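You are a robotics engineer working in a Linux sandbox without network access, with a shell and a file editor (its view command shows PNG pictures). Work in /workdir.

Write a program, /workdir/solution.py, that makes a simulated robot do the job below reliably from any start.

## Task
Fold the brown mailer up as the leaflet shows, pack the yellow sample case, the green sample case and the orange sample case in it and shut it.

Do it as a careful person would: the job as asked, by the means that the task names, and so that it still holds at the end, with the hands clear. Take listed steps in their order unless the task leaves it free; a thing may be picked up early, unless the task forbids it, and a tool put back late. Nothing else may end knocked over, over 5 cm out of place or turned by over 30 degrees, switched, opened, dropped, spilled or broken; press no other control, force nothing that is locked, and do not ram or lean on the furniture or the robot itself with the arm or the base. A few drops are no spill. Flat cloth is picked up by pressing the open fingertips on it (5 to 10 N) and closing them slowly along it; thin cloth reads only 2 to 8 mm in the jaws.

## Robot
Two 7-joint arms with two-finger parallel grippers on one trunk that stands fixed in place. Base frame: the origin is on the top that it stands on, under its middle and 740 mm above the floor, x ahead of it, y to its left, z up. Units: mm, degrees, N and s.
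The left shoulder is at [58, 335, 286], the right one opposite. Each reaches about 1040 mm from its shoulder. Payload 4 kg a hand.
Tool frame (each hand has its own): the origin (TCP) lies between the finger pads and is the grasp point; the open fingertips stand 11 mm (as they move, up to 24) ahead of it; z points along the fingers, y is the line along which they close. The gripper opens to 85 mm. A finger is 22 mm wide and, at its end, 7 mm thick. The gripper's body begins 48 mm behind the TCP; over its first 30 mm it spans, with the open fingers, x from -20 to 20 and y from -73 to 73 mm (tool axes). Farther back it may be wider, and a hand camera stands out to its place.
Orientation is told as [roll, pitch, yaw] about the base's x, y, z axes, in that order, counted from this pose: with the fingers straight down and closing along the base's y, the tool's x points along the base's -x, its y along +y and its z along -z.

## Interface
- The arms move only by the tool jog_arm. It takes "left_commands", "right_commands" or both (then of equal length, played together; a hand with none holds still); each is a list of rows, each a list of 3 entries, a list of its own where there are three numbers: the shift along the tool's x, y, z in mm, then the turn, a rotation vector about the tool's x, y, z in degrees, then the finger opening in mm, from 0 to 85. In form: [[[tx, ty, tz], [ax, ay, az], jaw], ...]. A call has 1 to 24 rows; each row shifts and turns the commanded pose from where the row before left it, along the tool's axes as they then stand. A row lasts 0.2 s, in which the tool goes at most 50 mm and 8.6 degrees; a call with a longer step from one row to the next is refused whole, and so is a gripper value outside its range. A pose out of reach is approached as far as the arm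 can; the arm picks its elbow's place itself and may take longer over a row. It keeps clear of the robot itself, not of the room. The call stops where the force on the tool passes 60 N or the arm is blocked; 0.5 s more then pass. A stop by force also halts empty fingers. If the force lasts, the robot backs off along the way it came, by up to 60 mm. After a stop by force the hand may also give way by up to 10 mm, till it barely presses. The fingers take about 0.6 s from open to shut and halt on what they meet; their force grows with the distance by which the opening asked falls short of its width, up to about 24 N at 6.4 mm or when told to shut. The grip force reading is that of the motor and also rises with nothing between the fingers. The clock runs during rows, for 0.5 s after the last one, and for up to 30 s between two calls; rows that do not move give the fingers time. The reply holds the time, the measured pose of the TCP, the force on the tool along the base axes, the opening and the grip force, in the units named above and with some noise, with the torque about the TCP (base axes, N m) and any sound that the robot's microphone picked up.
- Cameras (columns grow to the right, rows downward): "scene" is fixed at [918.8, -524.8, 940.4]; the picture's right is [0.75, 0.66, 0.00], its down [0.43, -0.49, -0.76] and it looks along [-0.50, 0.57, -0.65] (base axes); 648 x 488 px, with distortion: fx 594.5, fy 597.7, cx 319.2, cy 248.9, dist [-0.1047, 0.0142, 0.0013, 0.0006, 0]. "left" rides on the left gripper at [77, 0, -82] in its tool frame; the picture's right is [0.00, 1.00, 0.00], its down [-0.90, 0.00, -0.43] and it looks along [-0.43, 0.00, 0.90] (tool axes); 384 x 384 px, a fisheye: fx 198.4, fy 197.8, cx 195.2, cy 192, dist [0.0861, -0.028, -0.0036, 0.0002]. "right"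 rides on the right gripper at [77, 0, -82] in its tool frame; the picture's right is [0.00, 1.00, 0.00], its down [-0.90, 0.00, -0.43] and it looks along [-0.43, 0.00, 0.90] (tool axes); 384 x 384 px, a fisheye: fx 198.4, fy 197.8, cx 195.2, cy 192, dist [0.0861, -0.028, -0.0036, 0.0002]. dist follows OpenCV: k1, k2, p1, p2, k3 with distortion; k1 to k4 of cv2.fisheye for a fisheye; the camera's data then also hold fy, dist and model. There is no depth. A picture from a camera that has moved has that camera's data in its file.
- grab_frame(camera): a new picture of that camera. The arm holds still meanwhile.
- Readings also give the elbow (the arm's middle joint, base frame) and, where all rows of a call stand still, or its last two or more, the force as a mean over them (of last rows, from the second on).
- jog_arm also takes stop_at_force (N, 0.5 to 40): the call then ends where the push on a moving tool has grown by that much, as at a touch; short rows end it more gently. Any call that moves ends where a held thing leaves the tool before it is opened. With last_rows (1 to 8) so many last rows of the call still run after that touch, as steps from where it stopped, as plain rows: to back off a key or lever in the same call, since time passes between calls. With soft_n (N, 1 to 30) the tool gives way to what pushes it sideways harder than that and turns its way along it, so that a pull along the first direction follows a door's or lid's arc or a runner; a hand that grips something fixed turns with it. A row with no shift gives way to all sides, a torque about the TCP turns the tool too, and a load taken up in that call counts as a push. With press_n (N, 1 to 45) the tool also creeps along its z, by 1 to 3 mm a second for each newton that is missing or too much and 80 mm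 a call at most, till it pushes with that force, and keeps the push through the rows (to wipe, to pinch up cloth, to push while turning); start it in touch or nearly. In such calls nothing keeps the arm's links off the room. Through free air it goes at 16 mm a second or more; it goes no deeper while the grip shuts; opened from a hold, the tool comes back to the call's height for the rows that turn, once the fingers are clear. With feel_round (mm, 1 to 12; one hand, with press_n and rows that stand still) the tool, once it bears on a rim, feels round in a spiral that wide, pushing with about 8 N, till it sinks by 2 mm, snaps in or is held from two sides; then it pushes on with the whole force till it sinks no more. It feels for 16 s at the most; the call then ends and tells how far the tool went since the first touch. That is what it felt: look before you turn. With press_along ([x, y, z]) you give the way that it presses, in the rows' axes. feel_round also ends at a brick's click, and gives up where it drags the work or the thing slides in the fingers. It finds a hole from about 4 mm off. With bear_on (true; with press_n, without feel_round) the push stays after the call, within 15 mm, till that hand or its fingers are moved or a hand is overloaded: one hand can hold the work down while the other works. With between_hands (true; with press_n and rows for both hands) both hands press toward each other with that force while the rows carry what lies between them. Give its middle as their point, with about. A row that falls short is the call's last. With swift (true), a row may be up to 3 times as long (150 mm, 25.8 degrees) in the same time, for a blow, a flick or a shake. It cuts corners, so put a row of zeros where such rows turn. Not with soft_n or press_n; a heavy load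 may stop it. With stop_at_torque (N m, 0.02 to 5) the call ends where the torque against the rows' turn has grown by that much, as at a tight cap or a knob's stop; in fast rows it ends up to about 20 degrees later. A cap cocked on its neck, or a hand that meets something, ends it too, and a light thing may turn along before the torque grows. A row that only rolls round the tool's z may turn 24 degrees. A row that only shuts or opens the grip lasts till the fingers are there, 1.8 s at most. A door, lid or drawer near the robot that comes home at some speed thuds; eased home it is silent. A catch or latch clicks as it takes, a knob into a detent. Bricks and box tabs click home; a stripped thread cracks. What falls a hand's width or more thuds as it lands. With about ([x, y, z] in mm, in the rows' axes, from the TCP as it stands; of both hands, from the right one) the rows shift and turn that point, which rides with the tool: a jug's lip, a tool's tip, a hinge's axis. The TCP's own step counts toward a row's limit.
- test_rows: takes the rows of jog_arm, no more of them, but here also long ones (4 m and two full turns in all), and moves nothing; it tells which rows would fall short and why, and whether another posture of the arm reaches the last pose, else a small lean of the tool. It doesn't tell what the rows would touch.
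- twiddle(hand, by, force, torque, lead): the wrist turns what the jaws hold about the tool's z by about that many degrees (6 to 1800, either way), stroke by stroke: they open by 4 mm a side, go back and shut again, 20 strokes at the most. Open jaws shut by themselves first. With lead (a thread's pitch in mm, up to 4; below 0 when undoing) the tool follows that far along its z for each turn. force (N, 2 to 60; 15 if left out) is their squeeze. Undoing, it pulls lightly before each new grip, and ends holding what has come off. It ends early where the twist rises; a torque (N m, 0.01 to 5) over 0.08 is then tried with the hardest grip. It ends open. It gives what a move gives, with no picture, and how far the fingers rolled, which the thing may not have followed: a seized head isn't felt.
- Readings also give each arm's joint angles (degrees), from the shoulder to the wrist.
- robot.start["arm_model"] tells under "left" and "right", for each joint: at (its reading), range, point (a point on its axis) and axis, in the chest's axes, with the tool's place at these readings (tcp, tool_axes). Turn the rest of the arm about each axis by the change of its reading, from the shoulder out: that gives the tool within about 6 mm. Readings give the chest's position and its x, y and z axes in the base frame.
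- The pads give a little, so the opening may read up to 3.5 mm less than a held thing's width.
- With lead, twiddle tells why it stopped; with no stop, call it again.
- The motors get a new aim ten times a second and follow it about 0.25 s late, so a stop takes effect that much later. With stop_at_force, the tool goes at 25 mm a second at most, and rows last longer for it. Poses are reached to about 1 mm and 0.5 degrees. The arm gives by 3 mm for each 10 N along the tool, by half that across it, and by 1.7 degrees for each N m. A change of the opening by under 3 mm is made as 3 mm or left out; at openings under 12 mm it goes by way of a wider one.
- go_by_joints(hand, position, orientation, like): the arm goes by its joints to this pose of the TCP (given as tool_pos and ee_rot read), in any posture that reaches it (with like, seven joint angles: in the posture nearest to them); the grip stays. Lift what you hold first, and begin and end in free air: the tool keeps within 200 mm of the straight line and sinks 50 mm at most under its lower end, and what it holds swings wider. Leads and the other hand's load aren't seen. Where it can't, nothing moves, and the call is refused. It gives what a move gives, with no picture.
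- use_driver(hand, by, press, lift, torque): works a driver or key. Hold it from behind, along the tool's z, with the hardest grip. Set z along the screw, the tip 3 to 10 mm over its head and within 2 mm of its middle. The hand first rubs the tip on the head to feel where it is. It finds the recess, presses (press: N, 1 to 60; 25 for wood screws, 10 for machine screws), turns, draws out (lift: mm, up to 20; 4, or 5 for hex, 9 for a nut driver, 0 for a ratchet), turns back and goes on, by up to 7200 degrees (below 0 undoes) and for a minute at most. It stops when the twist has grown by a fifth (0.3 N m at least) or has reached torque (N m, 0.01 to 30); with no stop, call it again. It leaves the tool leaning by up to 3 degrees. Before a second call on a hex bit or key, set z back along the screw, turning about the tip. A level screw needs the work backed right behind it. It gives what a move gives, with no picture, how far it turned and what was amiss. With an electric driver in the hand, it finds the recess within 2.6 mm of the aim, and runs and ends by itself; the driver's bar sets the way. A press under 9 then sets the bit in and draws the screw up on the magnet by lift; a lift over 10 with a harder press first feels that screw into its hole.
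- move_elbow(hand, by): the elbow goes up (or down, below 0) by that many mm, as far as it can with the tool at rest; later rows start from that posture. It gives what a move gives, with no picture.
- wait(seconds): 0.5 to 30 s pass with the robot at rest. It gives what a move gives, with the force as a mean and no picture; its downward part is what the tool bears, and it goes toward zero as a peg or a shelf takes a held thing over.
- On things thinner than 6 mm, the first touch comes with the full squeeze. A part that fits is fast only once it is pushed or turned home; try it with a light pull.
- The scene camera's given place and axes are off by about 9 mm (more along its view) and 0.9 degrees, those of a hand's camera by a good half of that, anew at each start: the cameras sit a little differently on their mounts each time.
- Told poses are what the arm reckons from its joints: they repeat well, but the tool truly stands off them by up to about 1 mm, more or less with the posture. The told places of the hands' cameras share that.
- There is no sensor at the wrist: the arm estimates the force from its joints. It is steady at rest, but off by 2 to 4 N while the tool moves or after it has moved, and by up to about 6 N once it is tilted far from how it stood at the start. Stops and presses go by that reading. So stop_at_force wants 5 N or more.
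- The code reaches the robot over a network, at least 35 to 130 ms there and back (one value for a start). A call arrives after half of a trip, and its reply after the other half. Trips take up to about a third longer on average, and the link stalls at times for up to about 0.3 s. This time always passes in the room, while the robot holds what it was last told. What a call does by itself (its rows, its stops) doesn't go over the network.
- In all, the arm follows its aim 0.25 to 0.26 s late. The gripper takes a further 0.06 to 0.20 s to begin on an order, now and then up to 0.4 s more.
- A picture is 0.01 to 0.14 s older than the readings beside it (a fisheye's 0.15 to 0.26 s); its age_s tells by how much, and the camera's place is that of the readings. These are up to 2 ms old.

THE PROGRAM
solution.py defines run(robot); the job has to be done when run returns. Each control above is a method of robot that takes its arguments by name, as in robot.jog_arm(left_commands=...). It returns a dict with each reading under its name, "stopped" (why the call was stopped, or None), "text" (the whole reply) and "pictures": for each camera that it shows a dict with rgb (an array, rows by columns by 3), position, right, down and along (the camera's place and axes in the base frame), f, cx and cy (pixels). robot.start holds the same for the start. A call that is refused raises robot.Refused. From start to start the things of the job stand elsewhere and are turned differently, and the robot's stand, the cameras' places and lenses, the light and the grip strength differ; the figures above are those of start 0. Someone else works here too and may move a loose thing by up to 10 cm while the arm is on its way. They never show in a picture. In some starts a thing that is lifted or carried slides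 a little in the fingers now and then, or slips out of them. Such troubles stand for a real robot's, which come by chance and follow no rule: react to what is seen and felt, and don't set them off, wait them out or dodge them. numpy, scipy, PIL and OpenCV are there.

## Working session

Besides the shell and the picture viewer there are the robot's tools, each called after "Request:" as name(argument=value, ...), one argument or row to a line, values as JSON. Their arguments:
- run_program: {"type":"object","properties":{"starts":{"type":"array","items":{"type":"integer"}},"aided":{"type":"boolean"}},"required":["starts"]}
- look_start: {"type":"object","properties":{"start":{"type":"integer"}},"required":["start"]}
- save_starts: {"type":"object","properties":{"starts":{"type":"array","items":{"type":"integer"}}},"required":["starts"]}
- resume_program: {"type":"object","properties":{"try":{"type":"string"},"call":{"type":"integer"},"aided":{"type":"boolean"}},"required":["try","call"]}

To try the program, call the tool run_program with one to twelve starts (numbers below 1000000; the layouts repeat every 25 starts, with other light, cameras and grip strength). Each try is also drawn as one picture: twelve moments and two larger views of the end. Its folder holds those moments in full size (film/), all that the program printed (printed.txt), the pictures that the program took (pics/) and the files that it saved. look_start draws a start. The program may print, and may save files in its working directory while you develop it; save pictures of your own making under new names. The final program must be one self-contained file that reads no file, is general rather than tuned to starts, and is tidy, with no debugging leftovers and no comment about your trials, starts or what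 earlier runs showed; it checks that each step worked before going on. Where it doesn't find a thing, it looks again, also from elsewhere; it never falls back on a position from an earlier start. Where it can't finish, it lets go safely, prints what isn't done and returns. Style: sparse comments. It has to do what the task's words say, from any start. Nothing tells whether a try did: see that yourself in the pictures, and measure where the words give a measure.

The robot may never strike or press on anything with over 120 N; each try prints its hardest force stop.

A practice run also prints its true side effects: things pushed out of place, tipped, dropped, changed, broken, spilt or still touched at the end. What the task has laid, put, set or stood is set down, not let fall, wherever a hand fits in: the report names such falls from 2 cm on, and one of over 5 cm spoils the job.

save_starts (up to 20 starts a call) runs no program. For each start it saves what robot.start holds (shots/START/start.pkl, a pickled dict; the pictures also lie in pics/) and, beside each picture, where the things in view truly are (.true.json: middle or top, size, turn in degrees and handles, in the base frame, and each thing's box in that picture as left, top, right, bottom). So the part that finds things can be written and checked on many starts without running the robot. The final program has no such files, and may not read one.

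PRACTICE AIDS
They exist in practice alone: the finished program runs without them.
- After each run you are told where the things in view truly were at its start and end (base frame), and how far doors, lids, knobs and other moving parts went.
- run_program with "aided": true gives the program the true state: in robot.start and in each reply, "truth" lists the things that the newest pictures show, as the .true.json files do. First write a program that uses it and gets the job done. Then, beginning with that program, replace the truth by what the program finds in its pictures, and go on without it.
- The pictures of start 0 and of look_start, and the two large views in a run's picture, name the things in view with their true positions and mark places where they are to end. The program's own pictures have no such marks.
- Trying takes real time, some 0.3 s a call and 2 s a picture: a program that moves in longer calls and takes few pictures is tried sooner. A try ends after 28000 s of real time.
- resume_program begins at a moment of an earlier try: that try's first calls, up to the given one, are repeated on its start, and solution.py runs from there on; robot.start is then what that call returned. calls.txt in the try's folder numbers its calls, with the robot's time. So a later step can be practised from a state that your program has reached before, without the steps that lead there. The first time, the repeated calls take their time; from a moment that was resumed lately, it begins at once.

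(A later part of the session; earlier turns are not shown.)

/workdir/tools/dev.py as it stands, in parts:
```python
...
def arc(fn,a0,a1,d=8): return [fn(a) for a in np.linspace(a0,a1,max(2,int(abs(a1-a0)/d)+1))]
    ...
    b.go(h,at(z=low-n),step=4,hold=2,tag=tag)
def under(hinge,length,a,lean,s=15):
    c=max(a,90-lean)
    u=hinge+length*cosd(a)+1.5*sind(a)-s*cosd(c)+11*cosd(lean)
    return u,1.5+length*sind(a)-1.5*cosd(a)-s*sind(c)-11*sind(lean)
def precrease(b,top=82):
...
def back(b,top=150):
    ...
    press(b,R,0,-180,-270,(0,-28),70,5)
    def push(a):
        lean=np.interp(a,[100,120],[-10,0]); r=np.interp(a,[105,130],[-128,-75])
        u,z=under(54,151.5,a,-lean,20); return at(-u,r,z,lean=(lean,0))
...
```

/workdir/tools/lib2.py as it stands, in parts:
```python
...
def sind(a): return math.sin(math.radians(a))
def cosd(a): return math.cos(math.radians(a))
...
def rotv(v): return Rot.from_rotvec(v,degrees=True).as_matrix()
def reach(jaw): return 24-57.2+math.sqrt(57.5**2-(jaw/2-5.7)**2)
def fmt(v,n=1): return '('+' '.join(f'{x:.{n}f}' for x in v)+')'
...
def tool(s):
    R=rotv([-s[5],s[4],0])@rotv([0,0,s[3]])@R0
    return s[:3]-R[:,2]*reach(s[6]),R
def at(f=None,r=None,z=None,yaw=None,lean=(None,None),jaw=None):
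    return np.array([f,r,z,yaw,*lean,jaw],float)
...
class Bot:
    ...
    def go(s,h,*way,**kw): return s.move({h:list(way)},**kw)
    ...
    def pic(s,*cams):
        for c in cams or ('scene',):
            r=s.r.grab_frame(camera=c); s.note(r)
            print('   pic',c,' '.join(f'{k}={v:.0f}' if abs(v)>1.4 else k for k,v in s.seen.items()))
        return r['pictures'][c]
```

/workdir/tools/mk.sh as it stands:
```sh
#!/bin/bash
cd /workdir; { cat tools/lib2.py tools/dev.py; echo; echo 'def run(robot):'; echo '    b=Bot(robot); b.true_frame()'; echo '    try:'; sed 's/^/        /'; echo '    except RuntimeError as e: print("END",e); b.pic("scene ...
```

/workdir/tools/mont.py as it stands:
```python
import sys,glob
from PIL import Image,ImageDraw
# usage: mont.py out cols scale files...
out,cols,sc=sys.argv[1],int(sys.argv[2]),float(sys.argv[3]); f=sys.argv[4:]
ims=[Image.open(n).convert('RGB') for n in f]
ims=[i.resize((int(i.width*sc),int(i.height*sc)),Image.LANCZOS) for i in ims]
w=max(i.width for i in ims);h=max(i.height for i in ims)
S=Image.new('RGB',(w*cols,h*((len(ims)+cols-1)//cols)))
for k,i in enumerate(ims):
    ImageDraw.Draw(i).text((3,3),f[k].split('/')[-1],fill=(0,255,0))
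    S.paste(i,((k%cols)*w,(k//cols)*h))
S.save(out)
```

```bash
cd /workdir && python3 - <<'E'
s=open('tools/dev.py').read()
a=s.index("    def push(a):")
s=s[:a]+'''    back2(b,top)
def back2(b,top=150):
    def push(a):
        lean=np.interp(a,[100,120],[-10,0]); r=np.interp(a,[122,140],[-110,-75])
        u,z=under(54,159,a,-lean,28,7); return at(-u,r,z,lean=(lean,0))
    p=push(33)
    b.go(L,at(60,0,200,90,(0,0)),at(-150,-112,200),at(p[0]-8,-112,170,lean=(-10,0)),at(z=p[2]),tag='behind')
    b.go(L,*arc(push,33,60,5),step=15,tag=60)
    b.go(L,*arc(push,60,85,5),step=15,tag=85)
    b.go(L,*arc(push,85,110,5),step=15,tag=110)
    b.go(L,*arc(push,110,top,5),step=15,hold=22,tag=top)
    b.go(L,*arc(push,top,75,5),step=15,tag='rel')
    b.go(L,at(z=270))
'''
s=s.replace("def under(hinge,length,a,lean,s=15):","def under(hinge,length,a,lean,s=15,w=11):").replace("+11*cosd(lean)","+w*cosd(lean)").replace("-11*sind(lean)","-w*sind(lean)")
open('tools/dev.py','w').write(s)
E
grep -n " 9[89]\.\| 10[01]\." runs/030_start7/calls.txt; tools/mk.sh <<'E'
b.cmd[R][3]=-270
back2(b); b.pic('scene','right')
E
```

```text
40:40 98.1 s jog_arm
41:41 99.7 s jog_arm
```

```bash
cd /workdir; ls; ls tools; cat tools/lib2.py; cat tools/dev.py; cat tools/mk.sh; tail -20 solution.py
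```

```text
__pycache__
pics
runs
shots
solution.py
start0
tools
view
cam.py
dev.py
last.sh
layouts.py
lib0.py
lib1.py
lib2.py
mk.sh
mont.py
sheet.py
import math
import numpy as np
from scipy.spatial.transform import Rotation as Rot
R0=np.diag([-1.,1,-1])
def sind(a): return math.sin(math.radians(a))
def cosd(a): return math.cos(math.radians(a))
def rot2(a): return np.array([[cosd(a),-sind(a)],[sind(a),cosd(a)]])
def rotv(v): return Rot.from_rotvec(v,degrees=True).as_matrix()
def reach(jaw): return 24-57.2+math.sqrt(57.5**2-(jaw/2-5.7)**2)
def fmt(v,n=1): return '('+' '.join(f'{x:.{n}f}' for x in v)+')'
SHORT={'front wall':'F','back wall':'B','lid':'L','tuck flap':'T'}
for s_,c_ in (('left','l'),('right','r')):
    for n_,k_ in (('front ear','fe'),('back ear','be'),('outer wall','o'),('wall top','t'),('inner wall','i'),('lid wing','w')): SHORT[s_+' '+n_]=c_+k_
def tool(s):
    R=rotv([-s[5],s[4],0])@rotv([0,0,s[3]])@R0
    return s[:3]-R[:,2]*reach(s[6]),R
def at(f=None,r=None,z=None,yaw=None,lean=(None,None),jaw=None):
    return np.array([f,r,z,yaw,*lean,jaw],float)
HAND={1:'left',-1:'right'}
class Bot:
    def __init__(s,robot):
        s.r=robot; s.last=robot.start; s.o=np.zeros(2); s.a=0.; s.ang={}; s.cases={}; s.cmd={}; s.moved=[]
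        for h in HAND:
            j=robot.start[HAND[h]+'_joint angles']; g=robot.start[HAND[h]+'_finger_gap']
            p=robot.start[HAND[h]+'_tool_pos']
            near=j[6]-180+math.degrees(math.atan2(p[1]-335*h,p[0]-58))
            near=h*120
            s.cmd[h]=np.array([0,0,0,near,0,0,0 if g<6 else min(85,g)]); s.cmd[h]=s.measured(h)
        s.note(robot.start)
    def measured(s,h):
        R=Rot.from_euler('xyz',s.last[HAND[h]+'_ee_rot'],degrees=True).as_matrix()@R0
        up=-R[:,2]; n=max(np.hypot(*up[:2]),1e-9); lean=up[:2]/n*math.degrees(math.atan2(n,up[2]))
        Y=rotv([lean[1],-lean[0],0])@R@R0; old=s.cmd[h]
        yaw=old[3]+(math.degrees(math.atan2(Y[1,0],Y[0,0]))-old[3]+180)%360-180
        return np.array([*(s.last[HAND[h]+'_tool_pos']+R[:,2]*reach(old[6])),yaw,*lean,old[6]])
    def note(s,r):
        s.seen={}
        for t in r.get('truth',[]):
            if t['name']=='brown mailer': s.box=t
            if t['name'].startswith('brown mailer ') and 'now' in t: s.seen[SHORT[t['name'][13:]]]=t['now']
            if 'sample case' in t['name'] and 'centre' in t: s.cases[t['name'].split()[0]]=t
        s.ang.update(s.seen)
    def true_frame(s):
        s.o=np.array(s.box['centre'][:2]); s.a=s.box['yaw']-90
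    def local(s,w):
        M=rot2(-s.a); return np.array([*M@(w[:2]-s.o),w[2],w[3]-s.a,*M@w[4:6],w[6]])
    def world(s,w):
        M=rot2(s.a); return np.array([*M@w[:2]+s.o,w[2],w[3]+s.a,*M@w[4:6],w[6]])
    def now(s,h): return s.local(s.cmd[h])
    def force(s,h):
        F=np.array(s.last.get(HAND[h]+'_mean force',s.last[HAND[h]+'_contact_force'])); return np.array([*rot2(-s.a)@F[:2],F[2]])
    def say(s,tag=''):
        o=f"{s.last['time']:.0f}s {tag}"
        for h in s.moved: o+=f" {HAND[h][0].upper()}{fmt(s.local(s.measured(h))[:3])} F{fmt(s.force(h),0)} g{s.last[HAND[h]+'_finger_gap']:.0f}"
        o+=' | '+' '.join(f'{k}={v:.0f}' for k,v in s.seen.items() if abs(v)>1.4)
        b=s.box; o+=f" | {fmt(rot2(-s.a)@(np.array(b['centre'][:2])-s.o),0)} {b['yaw']-90-s.a:.0f} {b['tilt'] or ''}"
        if s.last['stopped']: o+=' STOP '+s.last['stopped'][11:75]
        extra=[l for l in s.last['text'].split('\n') if not l.startswith(('time','left_','right_','chest','left joints','right joints','stopped'))]
        if extra: o+=' ## '+' / '.join(extra).replace(' out of reach, approached as far as the arm can','')[:200]
        for h in s.moved:
            e=np.linalg.norm(s.measured(h)[:3]-s.cmd[h][:3])
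            if e>12: o+=f' !!{HAND[h]} off {e:.0f} j{fmt(s.last[HAND[h]+"_joint angles"],0)}'
        print(o)
    def move(s,ways,step=40,ang=8,hold=0,tag='.',**kw):
        ways={h:list(w) if isinstance(w,list) else [w] for h,w in ways.items()}
        cur={h:s.now(h) for h in ways}; path=[]
        for i in range(max(map(len,ways.values()))):
            goal={h:np.where(np.isnan(w[i]),cur[h],w[i]) if i<len(w) else cur[h] for h,w in ways.items()}
            n=1
            for h in ways:
                d=goal[h]-cur[h]; n=max(n,math.ceil(max(np.linalg.norm(d[:3])/step,np.linalg.norm(d[3:6])/ang)-1e-6))
            path+=[{h:s.world(cur[h]+(goal[h]-cur[h])*k/n) for h in ways} for k in range(1,n+1)]
            cur=goal
        path+=path[-1:]*hold; s.moved=list(ways)
        for i in range(0,len(path),24):
            rows={HAND[h]+'_commands':[] for h in ways}
            for st in path[i:i+24]:
                for h,w in st.items():
                    (p,R),(q,Q)=tool(s.cmd[h]),tool(w)
                    rows[HAND[h]+'_commands'].append([(R.T@(q-p)).tolist(),Rot.from_matrix(R.T@Q).as_rotvec(degrees=True).tolist(),float(w[6])])
                    s.cmd[h]=w
            s.last=s.r.jog_arm(**rows,**kw); s.note(s.last)
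            if 'out of reach' in s.last['text']:
                s.say(f'{tag} part {i}'); raise RuntimeError("reach")
            if s.last['stopped']:
                for h in ways: s.cmd[h]=s.measured(h)
                if 'held thing left' in s.last['stopped']: return s.move(cur,step,ang,hold,tag)
                break
        if tag!='.' or s.last['stopped'] or 'reach' in s.last['text']: s.say(tag)
        return s.last['stopped']
    def joints(s,h,w):
        w=s.world(w); p,Q=tool(w); c=p-Q[:,2]*309.5
        j1=-h*math.degrees(math.atan2(c[1]-335*h,c[0]-58))
        s.last=s.r.go_by_joints(hand=HAND[h],position=p.tolist(),orientation=Rot.from_matrix(Q@R0).as_euler('xyz',degrees=True).tolist(),like=[j1,20,0,90,0,70,180-j1-h*w[3]])
        s.cmd[h]=w; s.note(s.last)
    def go(s,h,*way,**kw): return s.move({h:list(way)},**kw)
    def wait(s,t,tag='.'):
        s.last=s.r.wait(seconds=t); s.note(s.last)
        if tag!='.': s.say(tag)
    def pic(s,*cams):
        for c in cams or ('scene',):
            r=s.r.grab_frame(camera=c); s.note(r)
            print('   pic',c,' '.join(f'{k}={v:.0f}' if abs(v)>1.4 else k for k,v in s.seen.items()))
        return r['pictures'][c]

L,R=1,-1
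def park(b):
    b.o=np.zeros(2); b.a=0
    b.move({L:at(450,330,280,jaw=0),R:at(450,-150,280,jaw=0)})
    b.joints(L,at(430,300,230,180,(0,0),0)); b.joints(R,at(430,-120,230,-180,(0,0),0))
    print(b.last['time'],b.last['left_joint angles'],b.last['right_joint angles'])
def drag(b,goal=np.array([328.,90])):
    for k in range(6):
        b.true_frame(); c,a=b.o,b.a
        print('at',c,a)
        d=np.linalg.norm(c-goal)
        if d<5 and abs(a)<2: break
        f=30 if c[0]<215 else 0
        b.move({h:[at(f,h*100,25,h*180,(10,0),50),at(z=10)] for h in(L,R)})
        b.move({h:at(z=-4) for h in(L,R)},step=5,hold=2)
        g=min(1.15+5/d,120/(d+1.7*abs(a)))
        b.o=c+(goal-c)*g; b.a=a*(1-g)
        b.move({h:at(f,h*100,-4,h*180,(10,0)) for h in(L,R)},step=10,hold=1,tag='drag')
        b.move({h:at(z=20) for h in(L,R)})
def arc(fn,a0,a1,d=8): return [fn(a) for a in np.linspace(a0,a1,max(2,int(abs(a1-a0)/d)+1))]
def press(b,h,f,r,yaw,lean,jaw,n=5,tag='hold'):
    Q=tool(at(0,0,0,yaw,lean,jaw))[1]; low=3+11*abs(Q[2,0])+(jaw/2+5)*abs(Q[2,1])
    b.go(h,at(f,r,low+30,yaw,lean,jaw),at(z=low+6))
    b.go(h,at(z=low-n),step=4,hold=2,tag=tag)
def under(hinge,length,a,lean,s=15,w=11):
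    c=max(a,90-lean)
    u=hinge+length*cosd(a)+1.5*sind(a)-s*cosd(c)+w*cosd(lean)
    return u,1.5+length*sind(a)-1.5*cosd(a)-s*sind(c)-w*sind(lean)
def precrease(b,top=82):
    b.true_frame(); r=35
    b.move({R:at(z=60),L:[at(z=60),at(160,130,60)]})
    press(b,R,-88,0,-90,(-15,0),0,8)
    def pt(a):
        f,z=under(-54,171.8,a,45); return at(f,r,z)
    b.go(L,at(165,r,30,180,(45,0),0),at(150,r,-28),pt(-3))
    b.go(L,*arc(pt,-3,30),step=15,tag=30)
    b.go(L,*arc(pt,30,top),step=15,hold=20,tag=top)
    b.go(L,*arc(pt,top,30),step=15,tag='rel')
    b.go(L,at(f=135),at(z=180),at(20,r,180,lean=(15,0)))
    b.go(R,at(z=30),at(-90,-150,200,lean=(0,0)),tag='free')
    def pt(a): return at(-54+150*cosd(a),r,8+150*sind(a))
    b.go(L,*arc(pt,62,0),step=10,tag='flip')
    b.go(L,at(z=60),tag='done')
def front(b,top=148):
    r=35
    b.true_frame()
    b.move({L:at(160,130,60),R:at(-20,-30,160)})
    press(b,R,-12,0,-90,(-20,0),0,8)
    def pt(a):
        lean=np.interp(a,[45,100],[45,28]); f,z=under(54,63.8,a,lean,14); return at(f,r,z,lean=(lean,0))
    b.go(L,at(165,r,30,180,(45,0),0),at(150,r,-28),pt(-6))
    b.go(L,*arc(pt,-6,60),step=10,tag=60)
    b.go(L,*arc(pt,60,top),step=10,hold=22,tag=top)
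    b.go(L,*arc(pt,top,70),at(130,r,70),step=10,tag='rel')
    b.go(R,at(z=120))
def back(b,top=150):
    b.true_frame()
    b.go(R,at(80,-180,120,-270,(0,-28),70))
    press(b,R,0,-180,-270,(0,-28),70,5)
    back2(b,top)
def back2(b,top=150):
    def push(a):
        lean=np.interp(a,[100,120],[-10,0]); r=np.interp(a,[122,140],[-110,-75])
        u,z=under(54,159,a,-lean,28,7); return at(-u,r,z,lean=(lean,0))
    p=push(33)
    b.go(L,at(60,0,200,90,(0,0)),at(-150,-112,200),at(p[0]-8,-112,170,lean=(-10,0)),at(z=p[2]),tag='behind')
    b.go(L,*arc(push,33,60,5),step=15,tag=60)
    b.go(L,*arc(push,60,85,5),step=15,tag=85)
    b.go(L,*arc(push,85,110,5),step=15,tag=110)
    b.go(L,*arc(push,110,top,5),step=15,hold=22,tag=top)
    b.go(L,*arc(push,top,75,5),step=15,tag='rel')
    b.go(L,at(z=270))
#!/bin/bash
cd /workdir; { cat tools/lib2.py tools/dev.py; echo; echo 'def run(robot):'; echo '    b=Bot(robot); b.true_frame()'; echo '    try:'; sed 's/^/        /'; echo '    except RuntimeError as e: print("END",e); b.pic("scene")'; } > solution.py; python3 -m py_compile solution.py
    back2(b,top)
def back2(b,top=150):
    def push(a):
        lean=np.interp(a,[100,120],[-10,0]); r=np.interp(a,[122,140],[-110,-75])
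        u,z=under(54,159,a,-lean,28,7); return at(-u,r,z,lean=(lean,0))
    p=push(33)
    b.go(L,at(60,0,200,90,(0,0)),at(-150,-112,200),at(p[0]-8,-112,170,lean=(-10,0)),at(z=p[2]),tag='behind')
    b.go(L,*arc(push,33,60,5),step=15,tag=60)
    b.go(L,*arc(push,60,85,5),step=15,tag=85)
    b.go(L,*arc(push,85,110,5),step=15,tag=110)
    b.go(L,*arc(push,110,top,5),step=15,hold=22,tag=top)
    b.go(L,*arc(push,top,75,5),step=15,tag='rel')
    b.go(L,at(z=270))

def run(robot):
    b=Bot(robot); b.true_frame()
    try:
        b.cmd[R][3]=-270
        back2(b); b.pic('scene','right')
    except RuntimeError as e: print("END",e); b.pic("scene")
```

View /workdir/view/leaf.png

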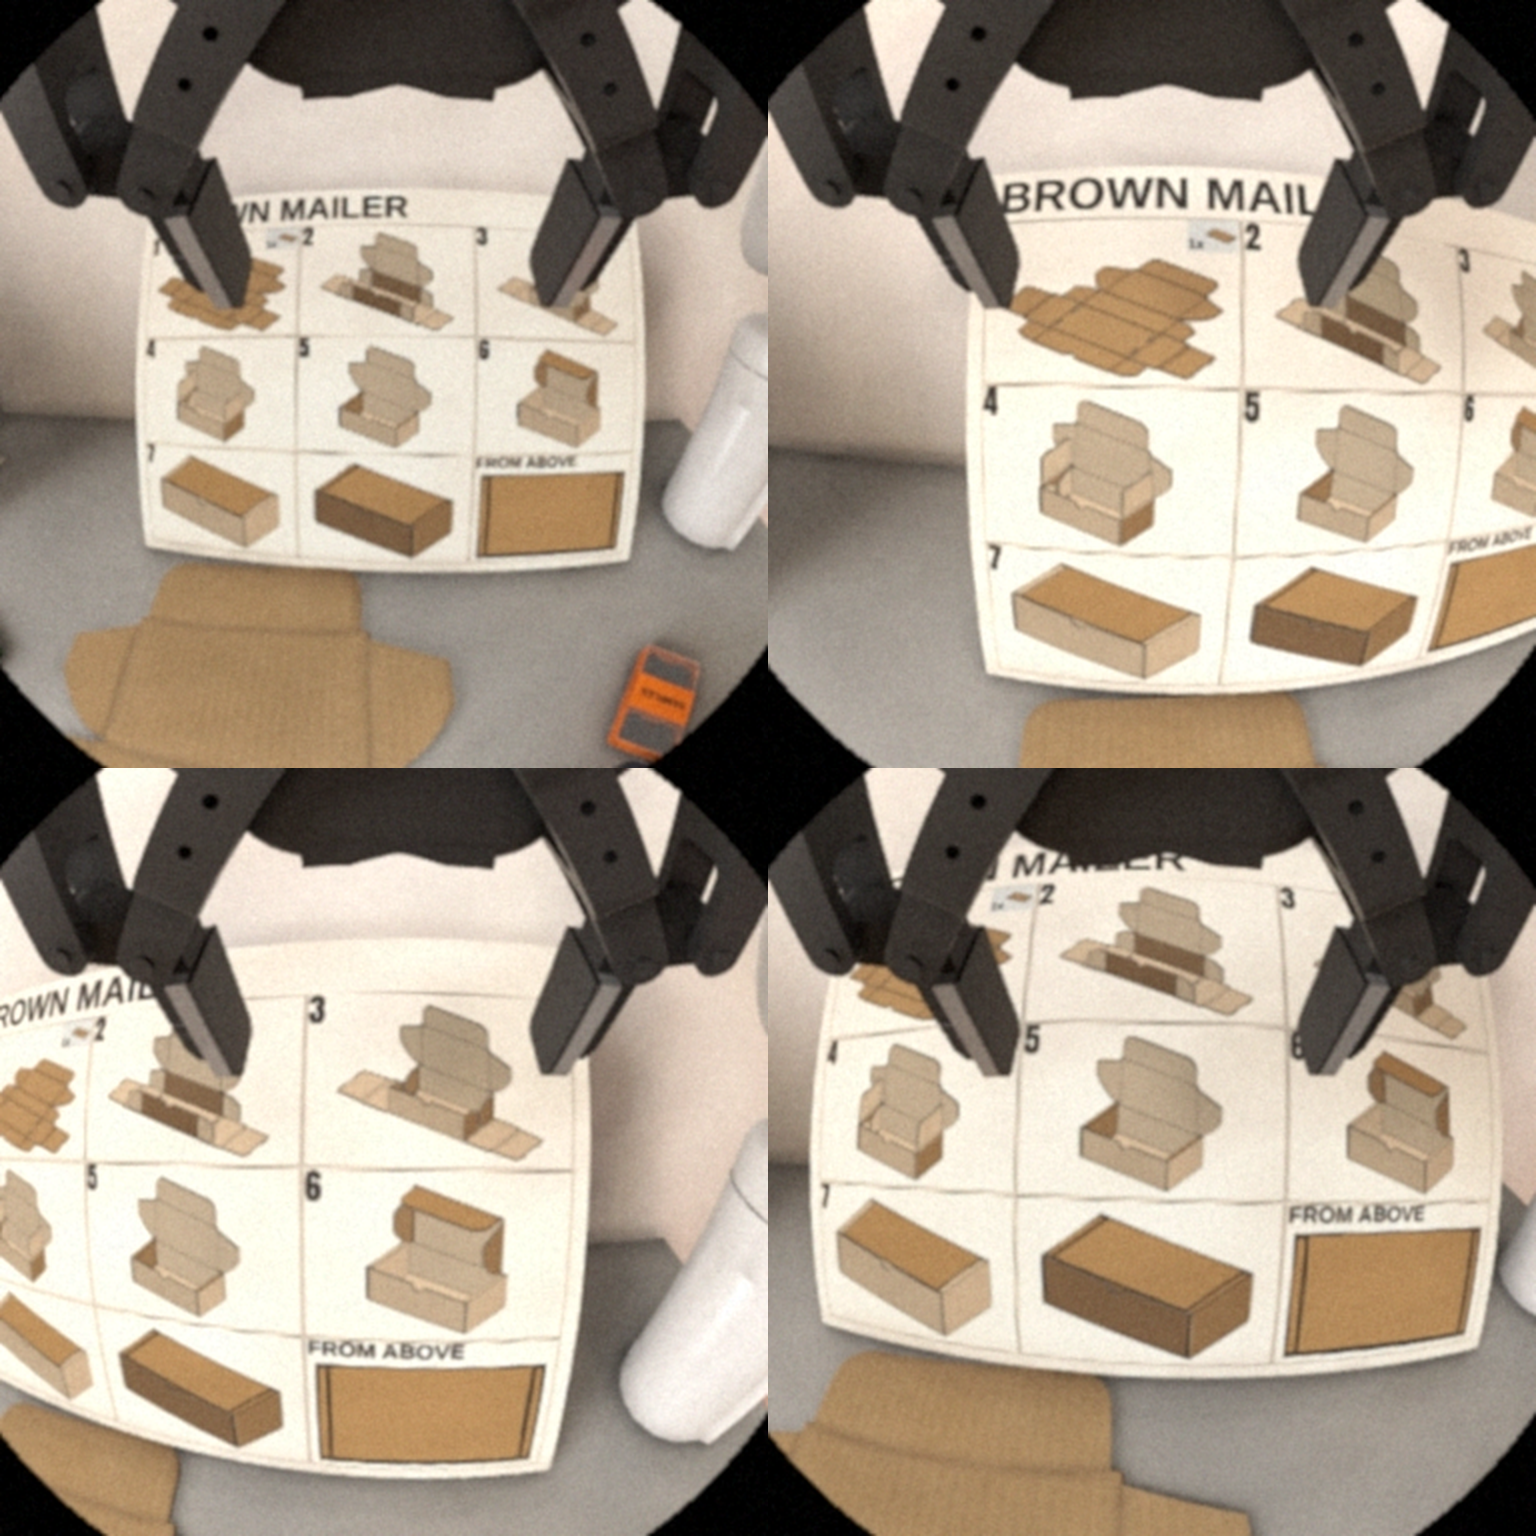

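Request:
resume_program(
  try="030_start7",
  call=41,
  aided=true,
)

```text
start 7: the program ran to its end; ended at 124 s after 10 calls; force stops 0; side effects: mailer left inner is still touched; picture: runs/031_start7/film.png
truly, at the start (base frame, mm): brown mailer middle [239.0, 94.0, 2.0], turned 90.0 degrees; yellow sample case middle [79.0, -123.0, 9.0], turned 1.0 degrees; brown mailer inside top [235.0, 94.0, 3.0], turned 90.0 degrees; green sample case middle [149.0, -209.0, 9.0], turned 148.0 degrees; orange sample case middle [297.0, 413.0, 9.0], turned 151.0 degrees; brown mailer left front ear middle [323.0, -25.0, 2.0], turned to -0.0 degrees (shut 90.0, open 0.0); brown mailer front wall middle [324.0, 94.0, 2.0], turned to 0.0 degrees (shut 90.0, open 0.0); brown mailer left outer wall middle [239.0, -36.0, 2.0], turned to -0.0 degrees (shut 90.0, open 0.0); brown mailer left wall top middle [239.0, -71.0, 2.0], turned to 0.0 degrees (shut 90.0, open 0.0); brown mailer left inner wall middle [239.0, -105.0, 2.0], turned to 0.0 degrees (shut 90.0, open 0.0); brown mailer right front ear middle [323.0, 213.0, 2.0], turned to -0.0 degrees (shut 90.0, open 0.0); brown mailer left back ear middle [155.0, -25.0, 2.0], turned to 0.0 degrees (shut 90.0, open 0.0); brown mailer right inner wall middle [239.0, 293.0, 2.0], turned to 0.0 degrees (shut 90.0, open 0.0); brown mailer back wall middle [153.0, 94.0, 2.0], turned to -0.0 degrees (shut 90.0, open 0.0); brown mailer right wall top middle [239.0, 259.0, 2.0], turned to 0.0 degrees (shut 90.0, open 0.0); brown mailer right outer wall middle [239.0, 224.0, 2.0], turned to -0.0 degrees (shut 90.0, open 0.0)
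truly, at the end (base frame, mm): brown mailer middle [330.0, 92.0, 2.0], turned 91.0 degrees; yellow sample case middle [79.0, -123.0, 9.0], turned 1.0 degrees; brown mailer inside top [326.0, 92.0, 3.0], turned 91.0 degrees; green sample case middle [149.0, -209.0, 9.0], turned 148.0 degrees; orange sample case middle [297.0, 413.0, 9.0], turned 151.0 degrees; brown mailer left inner wall middle [332.0, -107.0, 2.0], turned to 0.4 degrees (shut 90.0, open 0.0); brown mailer left wall top middle [332.0, -73.0, 2.0], turned to -0.4 degrees (shut 90.0, open 0.0); brown mailer left outer wall middle [331.0, -38.0, 2.0], turned to -0.0 degrees (shut 90.0, open 0.0); brown mailer left front ear middle [390.0, -26.0, 31.0], turned to -0.7 degrees (shut 90.0, open 0.0); brown mailer left back ear middle [271.0, -28.0, 31.0], turned to -1.2 degrees (shut 90.0, open 0.0); brown mailer left lid wing middle [263.0, -19.0, 116.0], turned to 1.4 degrees (shut 90.0, open 0.0); brown mailer tuck flap middle [257.0, 91.0, 196.0], turned to 0.0 degrees (shut 90.0, open 0.0); brown mailer front wall middle [389.0, 92.0, 32.0], turned to 81.7 degrees (shut 90.0, open 0.0); brown mailer back wall middle [270.0, 91.0, 33.0], turned to 79.2 degrees (shut 90.0, open 0.0); brown mailer lid middle [261.0, 91.0, 116.0], turned to 7.5 degrees (shut 90.0, open 0.0); brown mailer right lid wing middle [260.0, 201.0, 116.0], turned to 0.1 degrees (shut 90.0, open 0.0)
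truly, parts that move: brown mailer left front ear turns from 90 (shut) to 0 (open) degrees: -0 at the start, -14.1 to -0 on the way, -0.7 at the end; brown mailer front wall turns from 90 (shut) to 0 (open) degrees: 0 at the start, 0 to 141.7 on the way, 81.7 at the end; brown mailer left outer wall turns from 90 (shut) to 0 (open) degrees: -0 at the start, -1.4 to 0.3 on the way, -0 at the end; brown mailer left wall top turns from 90 (shut) to 0 (open) degrees: 0 at the start, -0.4 to 0.5 on the way, -0.4 at the end; brown mailer left inner wall turns from 90 (shut) to 0 (open) degrees: 0 at the start, 0 to 0.8 on the way, 0.4 at the end; brown mailer right front ear turns from 90 (shut) to 0 (open) degrees: -0 at the start, -14.1 to -0 on the way, -0.7 at the end; brown mailer left back ear turns from 90 (shut) to 0 (open) degrees: 0 at the start, -6.7 to 0.1 on the way, -1.2 at the end; brown mailer right inner wall turns from 90 (shut) to 0 (open) degrees: 0 at the start, 0 to 0 on the way, -0 at the end
105s behind L(-199.5 -111.2 58.4) F(-1 -1 -0) g0 | B=38 F=82 | (0 0) 0 
107s 60 L(-136.6 -110.0 110.3) F(-2 1 -2) g0 | L=3 B=60 F=82 | (0 0) 0 
109s 85 L(-74.0 -109.6 130.8) F(-1 1 -2) g0 | lw=2 L=5 B=84 F=82 | (0 0) 0 
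110s 110 L(-18.0 -109.8 125.0) F(-2 -2 -3) g0 | lw=3 L=6 B=107 F=82 | (0 0) 0 
118s 150 L(51.4 -74.8 69.4) F(-1 -1 2) g0 | lw=2 lbe=-7 L=19 F=82 B=139 | (0 0) 0 
123s rel L(-98.9 -110.2 126.8) F(1 1 -0) g0 | L=8 B=79 F=82 | (0 0) 0 
   pic scene li lt lo lfe lbe lw T F=82 B=79 L=8 rw
   pic right li lt lo lfe lbe lw T F=82 B=79 L=8 rw
```

View /workdir/runs/031_start7/film.png

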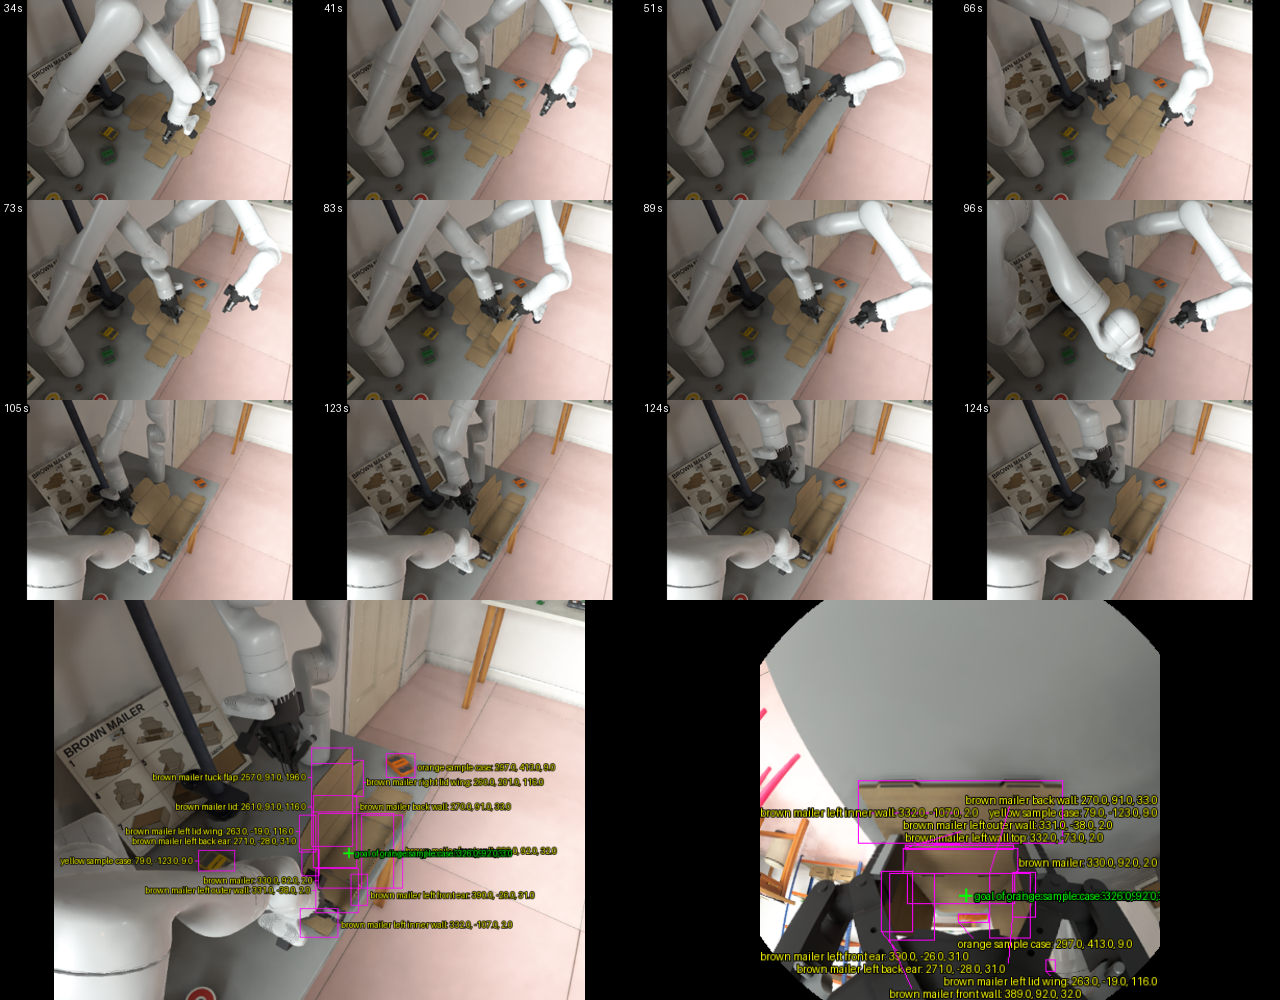

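```bash
cd /workdir; cat tools/layouts.py | head -40; cat tools/cam.py; cat tools/last.sh; cat runs/031_start7/calls.txt | tail -5
```

```text
import json,glob,numpy as np,cv2
def things(n):
    T={}
    for f in glob.glob(f'shots/{n}/pics/*.true.json'):
        for t in json.load(open(f))['things']: T[t['name']]=t
    return T
half=[(117.8,0),(117.8,127),(99,145),(56,145),(54,98),(54,168),(50,168),(50,229),(-50,229),(-50,168),(-54,168),(-54,98),(-56,145),(-99,145),(-117,127),(-117,87),(-132,109),(-147,128),(-163,142),(-199,142),(-217,87),(-222,82),(-278,82),(-278,0)]
OUT=np.array(half+[(a,-b) for a,b in half[::-1]],float)
if __name__=='__main__':
    s=.3; W,H=int(1250*s),int(650*s); im=np.full((H*5,W*5,3),255,np.uint8)
    for n in range(25):
        T=things(n); ox,oy=n%5*W,n//5*H
        P=lambda p:np.round(np.stack([ox+(600-np.array(p)[...,1])*s,oy+(480-np.array(p)[...,0])*s],-1)).astype(np.int32)
        def place(c,yaw,pts):
            a=np.radians(yaw); R=np.array([[np.cos(a),-np.sin(a)],[np.sin(a),np.cos(a)]]); return np.array(c[:2])+np.array(pts)@R.T
        b=T['brown mailer']; cv2.fillPoly(im,[P(place(b['centre'],b['yaw']-90,OUT))],(120,170,210))
        cv2.polylines(im,[P(place([335,80],0,OUT))],True,(0,0,0))
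        o=f"{n}: box {b['centre'][:2]} {b['yaw']}"
        for k,t in T.items():
            if k.startswith('brown') or 'size' not in t or 'centre' not in t: continue
            a,c=t['size'][0]/2,t['size'][1]/2
            col={'yel':(0,220,220),'gre':(0,160,0),'ora':(0,120,255)}.get(k[:3],(150,150,150)) if 'sample' in k else (150,150,150)
            cv2.fillPoly(im,[P(place(t['centre'],t['yaw'],[(a,c),(a,-c),(-a,-c),(-a,c)]))],col)
        for c in((0,0),(60,330),(60,-330)): cv2.circle(im,tuple(P(c).tolist()),14,(60,60,60),1)
        cv2.line(im,tuple(P((397,520)).tolist()),tuple(P((397,-640)).tolist()),(255,0,0))
        cv2.putText(im,str(n),(ox+2,oy+14),0,.5,(0,0,0))
    cv2.imwrite('view/a.png',im)
import numpy as np, json, cv2
from PIL import Image
def load(n):
    c=json.load(open(n.replace('.png','.json'))); c['rgb']=np.array(Image.open(n).convert('RGB')); return c
def project(c,P):
    P=np.asarray(P,float); d=P-np.array(c['position'])
    x=d@np.array(c['right']);y=d@np.array(c['down']);z=d@np.array(c['along']);k=c['dist']
    if c['model']=='fisheye':
        r=np.hypot(x,y)+1e-9;t=np.arctan2(r,z);t2=t*t
        s=t*(1+t2*(k[0]+t2*(k[1]+t2*(k[2]+t2*k[3]))))/r;u=x*s;v=y*s;ok=t<1.15
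    else:
        ok=z>1;z=np.maximum(z,1);x=x/z;y=y/z;r2=x*x+y*y;s=1+r2*(k[0]+r2*(k[1]+r2*k[4]));ok&=r2<1
        u=x*s+2*k[2]*x*y+k[3]*(r2+2*x*x);v=y*s+k[2]*(r2+2*y*y)+2*k[3]*x*y
    return np.stack([np.where(ok,c['cx']+c['f']*u,-99),np.where(ok,c['cy']+c['fy']*v,-99)],-1)
def ortho(c,o,ex,ey,w,h,s,z=3):
    g=np.mgrid[0:int(h*s),0:int(w*s)]/s
    P=np.array([o[0],o[1],z])+g[1][...,None]*np.array([*ex,0])+g[0][...,None]*np.array([*ey,0])
    uv=project(c,P).astype(np.float32)
    return cv2.remap(c['rgb'],uv[...,0],uv[...,1],cv2.INTER_CUBIC)
#!/bin/bash
# last.sh [npics] [cols] [scale]
cd /workdir; date; d=$(ls -d runs/* | tail -1); echo $d; cut -c1-300 $d/printed.txt
[ -n "$1" ] && python3 tools/mont.py view/a.png ${2:-3} ${3:-1} $(ls $d/pics/*.png | grep -v /000_ | tail -$1)
true
47 118.4 s jog_arm
48 122.8 s jog_arm
49 124.3 s jog_arm
50 124.3 s grab_frame
51 124.4 s grab_frame
```

```bash
cd /workdir; cat > tools/geo.py <<'E'
import numpy as np, cv2, sys, os
sys.path.insert(0,os.path.dirname(__file__))
exec(open(os.path.dirname(os.path.abspath(__file__))+'/lib2.py').read())
def grid(poly,s=2.5):
    P=np.array(poly,np.float32); lo,hi=P.min(0),P.max(0)
    g=np.array([(a,b) for a in np.arange(lo[0],hi[0],s) for b in np.arange(lo[1],hi[1],s) if cv2.pointPolygonTest(P,(float(a),float(b)),False)>=0])
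    e=[P[i]+(P[(i+1)%len(P)]-P[i])*t for i in range(len(P)) for t in np.linspace(0,1,int(np.linalg.norm(P[(i+1)%len(P)]-P[i])/1.5)+2)]
    g=np.vstack([g,e]); return np.c_[g,np.full(len(g),1.5)]
def rect(f0,f1,r0,r1): return [(f0,r0),(f1,r0),(f1,r1),(f0,r1)]
PAN={'F':(None,(54,0),(1,0),rect(54,117.8,-95,95)),'B':(None,(-54,0),(-1,0),rect(-117,-54,-95,95)),
 'L':('B',(-117,0),(-1,0),rect(-222,-117,-87,87)),'T':('L',(-222,0),(-1,0),[(-222,82),(-266,82),(-278,70),(-278,-70),(-266,-82),(-222,-82)])}
for c,s in (('l',-1),('r',1)):
    m=lambda p:[(a,b*s) for a,b in p]
    PAN[c+'fe']=('F',(0,95*s),(0,s),m([(117.8,95),(117.8,127),(99,145),(56,145),(56,95)]))
    PAN[c+'be']=('B',(0,95*s),(0,s),m([(-117,95),(-117,127),(-99,145),(-56,145),(-56,95)]))
    PAN[c+'o']=(None,(0,98*s),(0,s),m(rect(-54,54,98,161.5)))
    PAN[c+'t']=(c+'o',(0,161.5*s),(0,s),m(rect(-54,54,161.5,168)))
    PAN[c+'i']=(c+'t',(0,168*s),(0,s),m(rect(-50,50,168,229)))
    PAN[c+'w']=('L',(0,87*s),(0,s),m([(-121,87),(-132,109),(-147,128),(-163,142),(-199,142),(-217,87)]))
PTS={k:grid(v[3]) for k,v in PAN.items()}; PTS['base']=grid(rect(-54,54,-98,98),4)
def fold(k,P,A):
    while k in PAN:
        par,o,d,_=PAN[k]; o=np.array([*o,1.5]); ax=np.cross([*d,0],[0,0,1])
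        P=(P-o)@rotv(ax*A.get(k,0)).T+o; k=par
    return P
def boxes(g):
    B={}; e=reach(g); W=63+13*g/85
    for s,n in((1,'+'),(-1,'-')):
        y=lambda a,b:sorted((s*a,s*b))
        B['tip'+n]=(-11,11,*y(g/2,g/2+6.5),0,14); B['pad'+n]=(-11,11,*y(g/2,g/2+10),14,26); B['fin'+n]=(-11,11,*y(g/2,g/2+13),26,38)
        B['kn1'+n]=(-14,14,*y(g/2,g/2+24),38,44); B['kn2'+n]=(-14,14,*y(g/2-3,min(g/2+35,W)),44,60)
        B['lk'+n]=(-20,20,*y(0,min(g/2+50,W)),60,76)
    B['body']=(-20,20,-W,W,76,110); B['box']=(-57,45,-40,40,110,150); B['cam']=(45,100,-22,22,108,142)
    return B
def sdf(w,P):
    p,Q=tool(w); X=(P-w[:3])@Q*[1,1,-1]; out={}
    for n,b in boxes(w[6]).items():
        b=np.array(b).reshape(3,2); q=np.abs(X-b.mean(1))-(b[:,1]-b[:,0])/2
        out[n]=(np.linalg.norm(np.maximum(q,0),axis=1)+np.minimum(q.max(1),0)).min()
    q=np.c_[np.hypot(X[:,0],X[:,1])-45,np.abs(X[:,2]-230)-120]
    out['wr']=(np.linalg.norm(np.maximum(q,0),axis=1)+np.minimum(q.max(1),0)).min()
    return out
def cloud(w):
    p,Q=tool(w); X=[]
    for b in list(boxes(w[6]).values())+[(-38,38,-38,38,150,350)]:
        X+=[(x,y,h) for x in np.linspace(b[0],b[1],4) for y in np.linspace(b[2],b[3],4) for h in np.linspace(b[4],b[5],2+int((b[5]-b[4])/15))]
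    return (np.array(X)*[1,1,-1])@Q.T+w[:3]
def check(w,A,other=None,lim=8,tag=''):
    o=[]
    for k,P in PTS.items():
        d=sdf(w,fold(k,P,A)); n=min(d,key=d.get)
        if d[n]-1.5<lim: o.append(f'{k}:{n} {d[n]-1.5:.0f}')
    z=cloud(w)[:,2].min()
    if z<lim: o.append(f'table {z:.0f}')
    if other is not None:
        d=sdf(w,cloud(other)); n=min(d,key=d.get)
        if d[n]<40: o.append(f'hand:{n} {d[n]:.0f}')
    print(tag,fmt(w,0),', '.join(o))
E
cat > /tmp/t.py <<'E'
exec(open('/workdir/tools/geo.py').read().replace('__file__',"'/workdir/tools/geo.py'"))
def touch(p,n,yaw,lean,up=0):
    Q=tool(at(0,0,0,yaw,lean,0))[1]; n=np.array(n,float)
    w=max(11*abs(n@Q[:,0])+y*abs(n@Q[:,1])+h*(n@Q[:,2]) for y,h in((6.5,0),(10,14),(13,26)))
    return at(*(np.array(p)+n*(w+1.5)),yaw,lean,0)
A=dict(F=90,B=79,L=8)
s=1
hold=at(54,-35,35,-90,(0,-35),3)
check(hold,A,tag='hold')
for a in range(-10,171,15):
    lean=(np.interp(a,[0,60,120],[0,15,30]),np.interp(a,[60,150],[42,10]))
    z=np.interp(a,[60,150],[32,35]); d=33
    p=(-54-z*cosd(79)+d*sind(a),95+d*cosd(a),z)
    w=touch(p,(-cosd(a),sind(a),0),270,lean)
    check(w,{**A,'rbe':a},hold,tag=a)
for a in range(-10,171,15):
    lean=(0,10);z=40; d=30
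    p=(54-d*sind(a),95+d*cosd(a),z)
    w=touch(p,(cosd(a),sind(a),0),180,lean)
    check(w,{**A,'rbe':90,'rfe':a},hold,tag=a)
E
python3 /tmp/t.py
```

```text
hold (54 -35 35 -90 0 -35 3) F:kn2+ -3
-10 (-84 124 32 270 0 42 0) rbe:fin+ 1
5 (-71 129 32 270 1 42 0) rbe:pad+ -1
20 (-61 130 32 270 5 42 0) rbe:pad+ -1
35 (-51 129 32 270 9 42 0) rbe:pad+ -1
50 (-43 126 32 270 12 42 0) rbe:tip+ 0
65 (-36 121 32 270 16 40 0) rbe:tip+ 0
80 (-30 113 33 270 20 35 0) rbe:tip+ 0, rw:body 6
95 (-26 103 33 270 24 30 0) rfe:body 7, rbe:tip+ 0
110 (-25 95 34 270 28 24 0) F:lk+ 5, rfe:body 1, rbe:tip- 1
125 (-26 86 34 270 30 19 0) F:lk+ 2, rfe:body -2, rbe:tip- 1
140 (-30 77 35 270 30 14 0) F:body 3, rfe:body -0, rbe:tip- 1
155 (-37 70 35 270 30 10 0) F:body -1, rfe:body -1, rbe:tip- 1
170 (-47 64 35 270 30 10 0) F:body 6, B:tip- 6, L:body 4, rfe:body 6, rbe:tip- 1, rw:body 4
-10 (74 122 40 180 0 10 0) rfe:pad- 1
5 (65 126 40 180 0 10 0) rfe:pad+ 0
20 (58 128 40 180 0 10 0) rfe:pad+ 0
35 (49 128 40 180 0 10 0) rfe:pad+ 1
50 (41 126 40 180 0 10 0) rfe:pad+ 1
65 (33 120 40 180 0 10 0) rfe:pad+ 1
80 (26 112 40 180 0 10 0) rfe:pad+ 1
95 (23 103 40 180 0 10 0) rfe:pad+ 1
110 (21 97 40 180 0 10 0) rfe:pad+ 1
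125 (21 90 40 180 0 10 0) rfe:pad+ 1
140 (23 82 40 180 0 10 0) rfe:pad+ 1
155 (28 74 40 180 0 10 0) rfe:pad+ 0
170 (35 68 40 180 0 10 0) F:tip+ 6, rfe:pad+ 0
```

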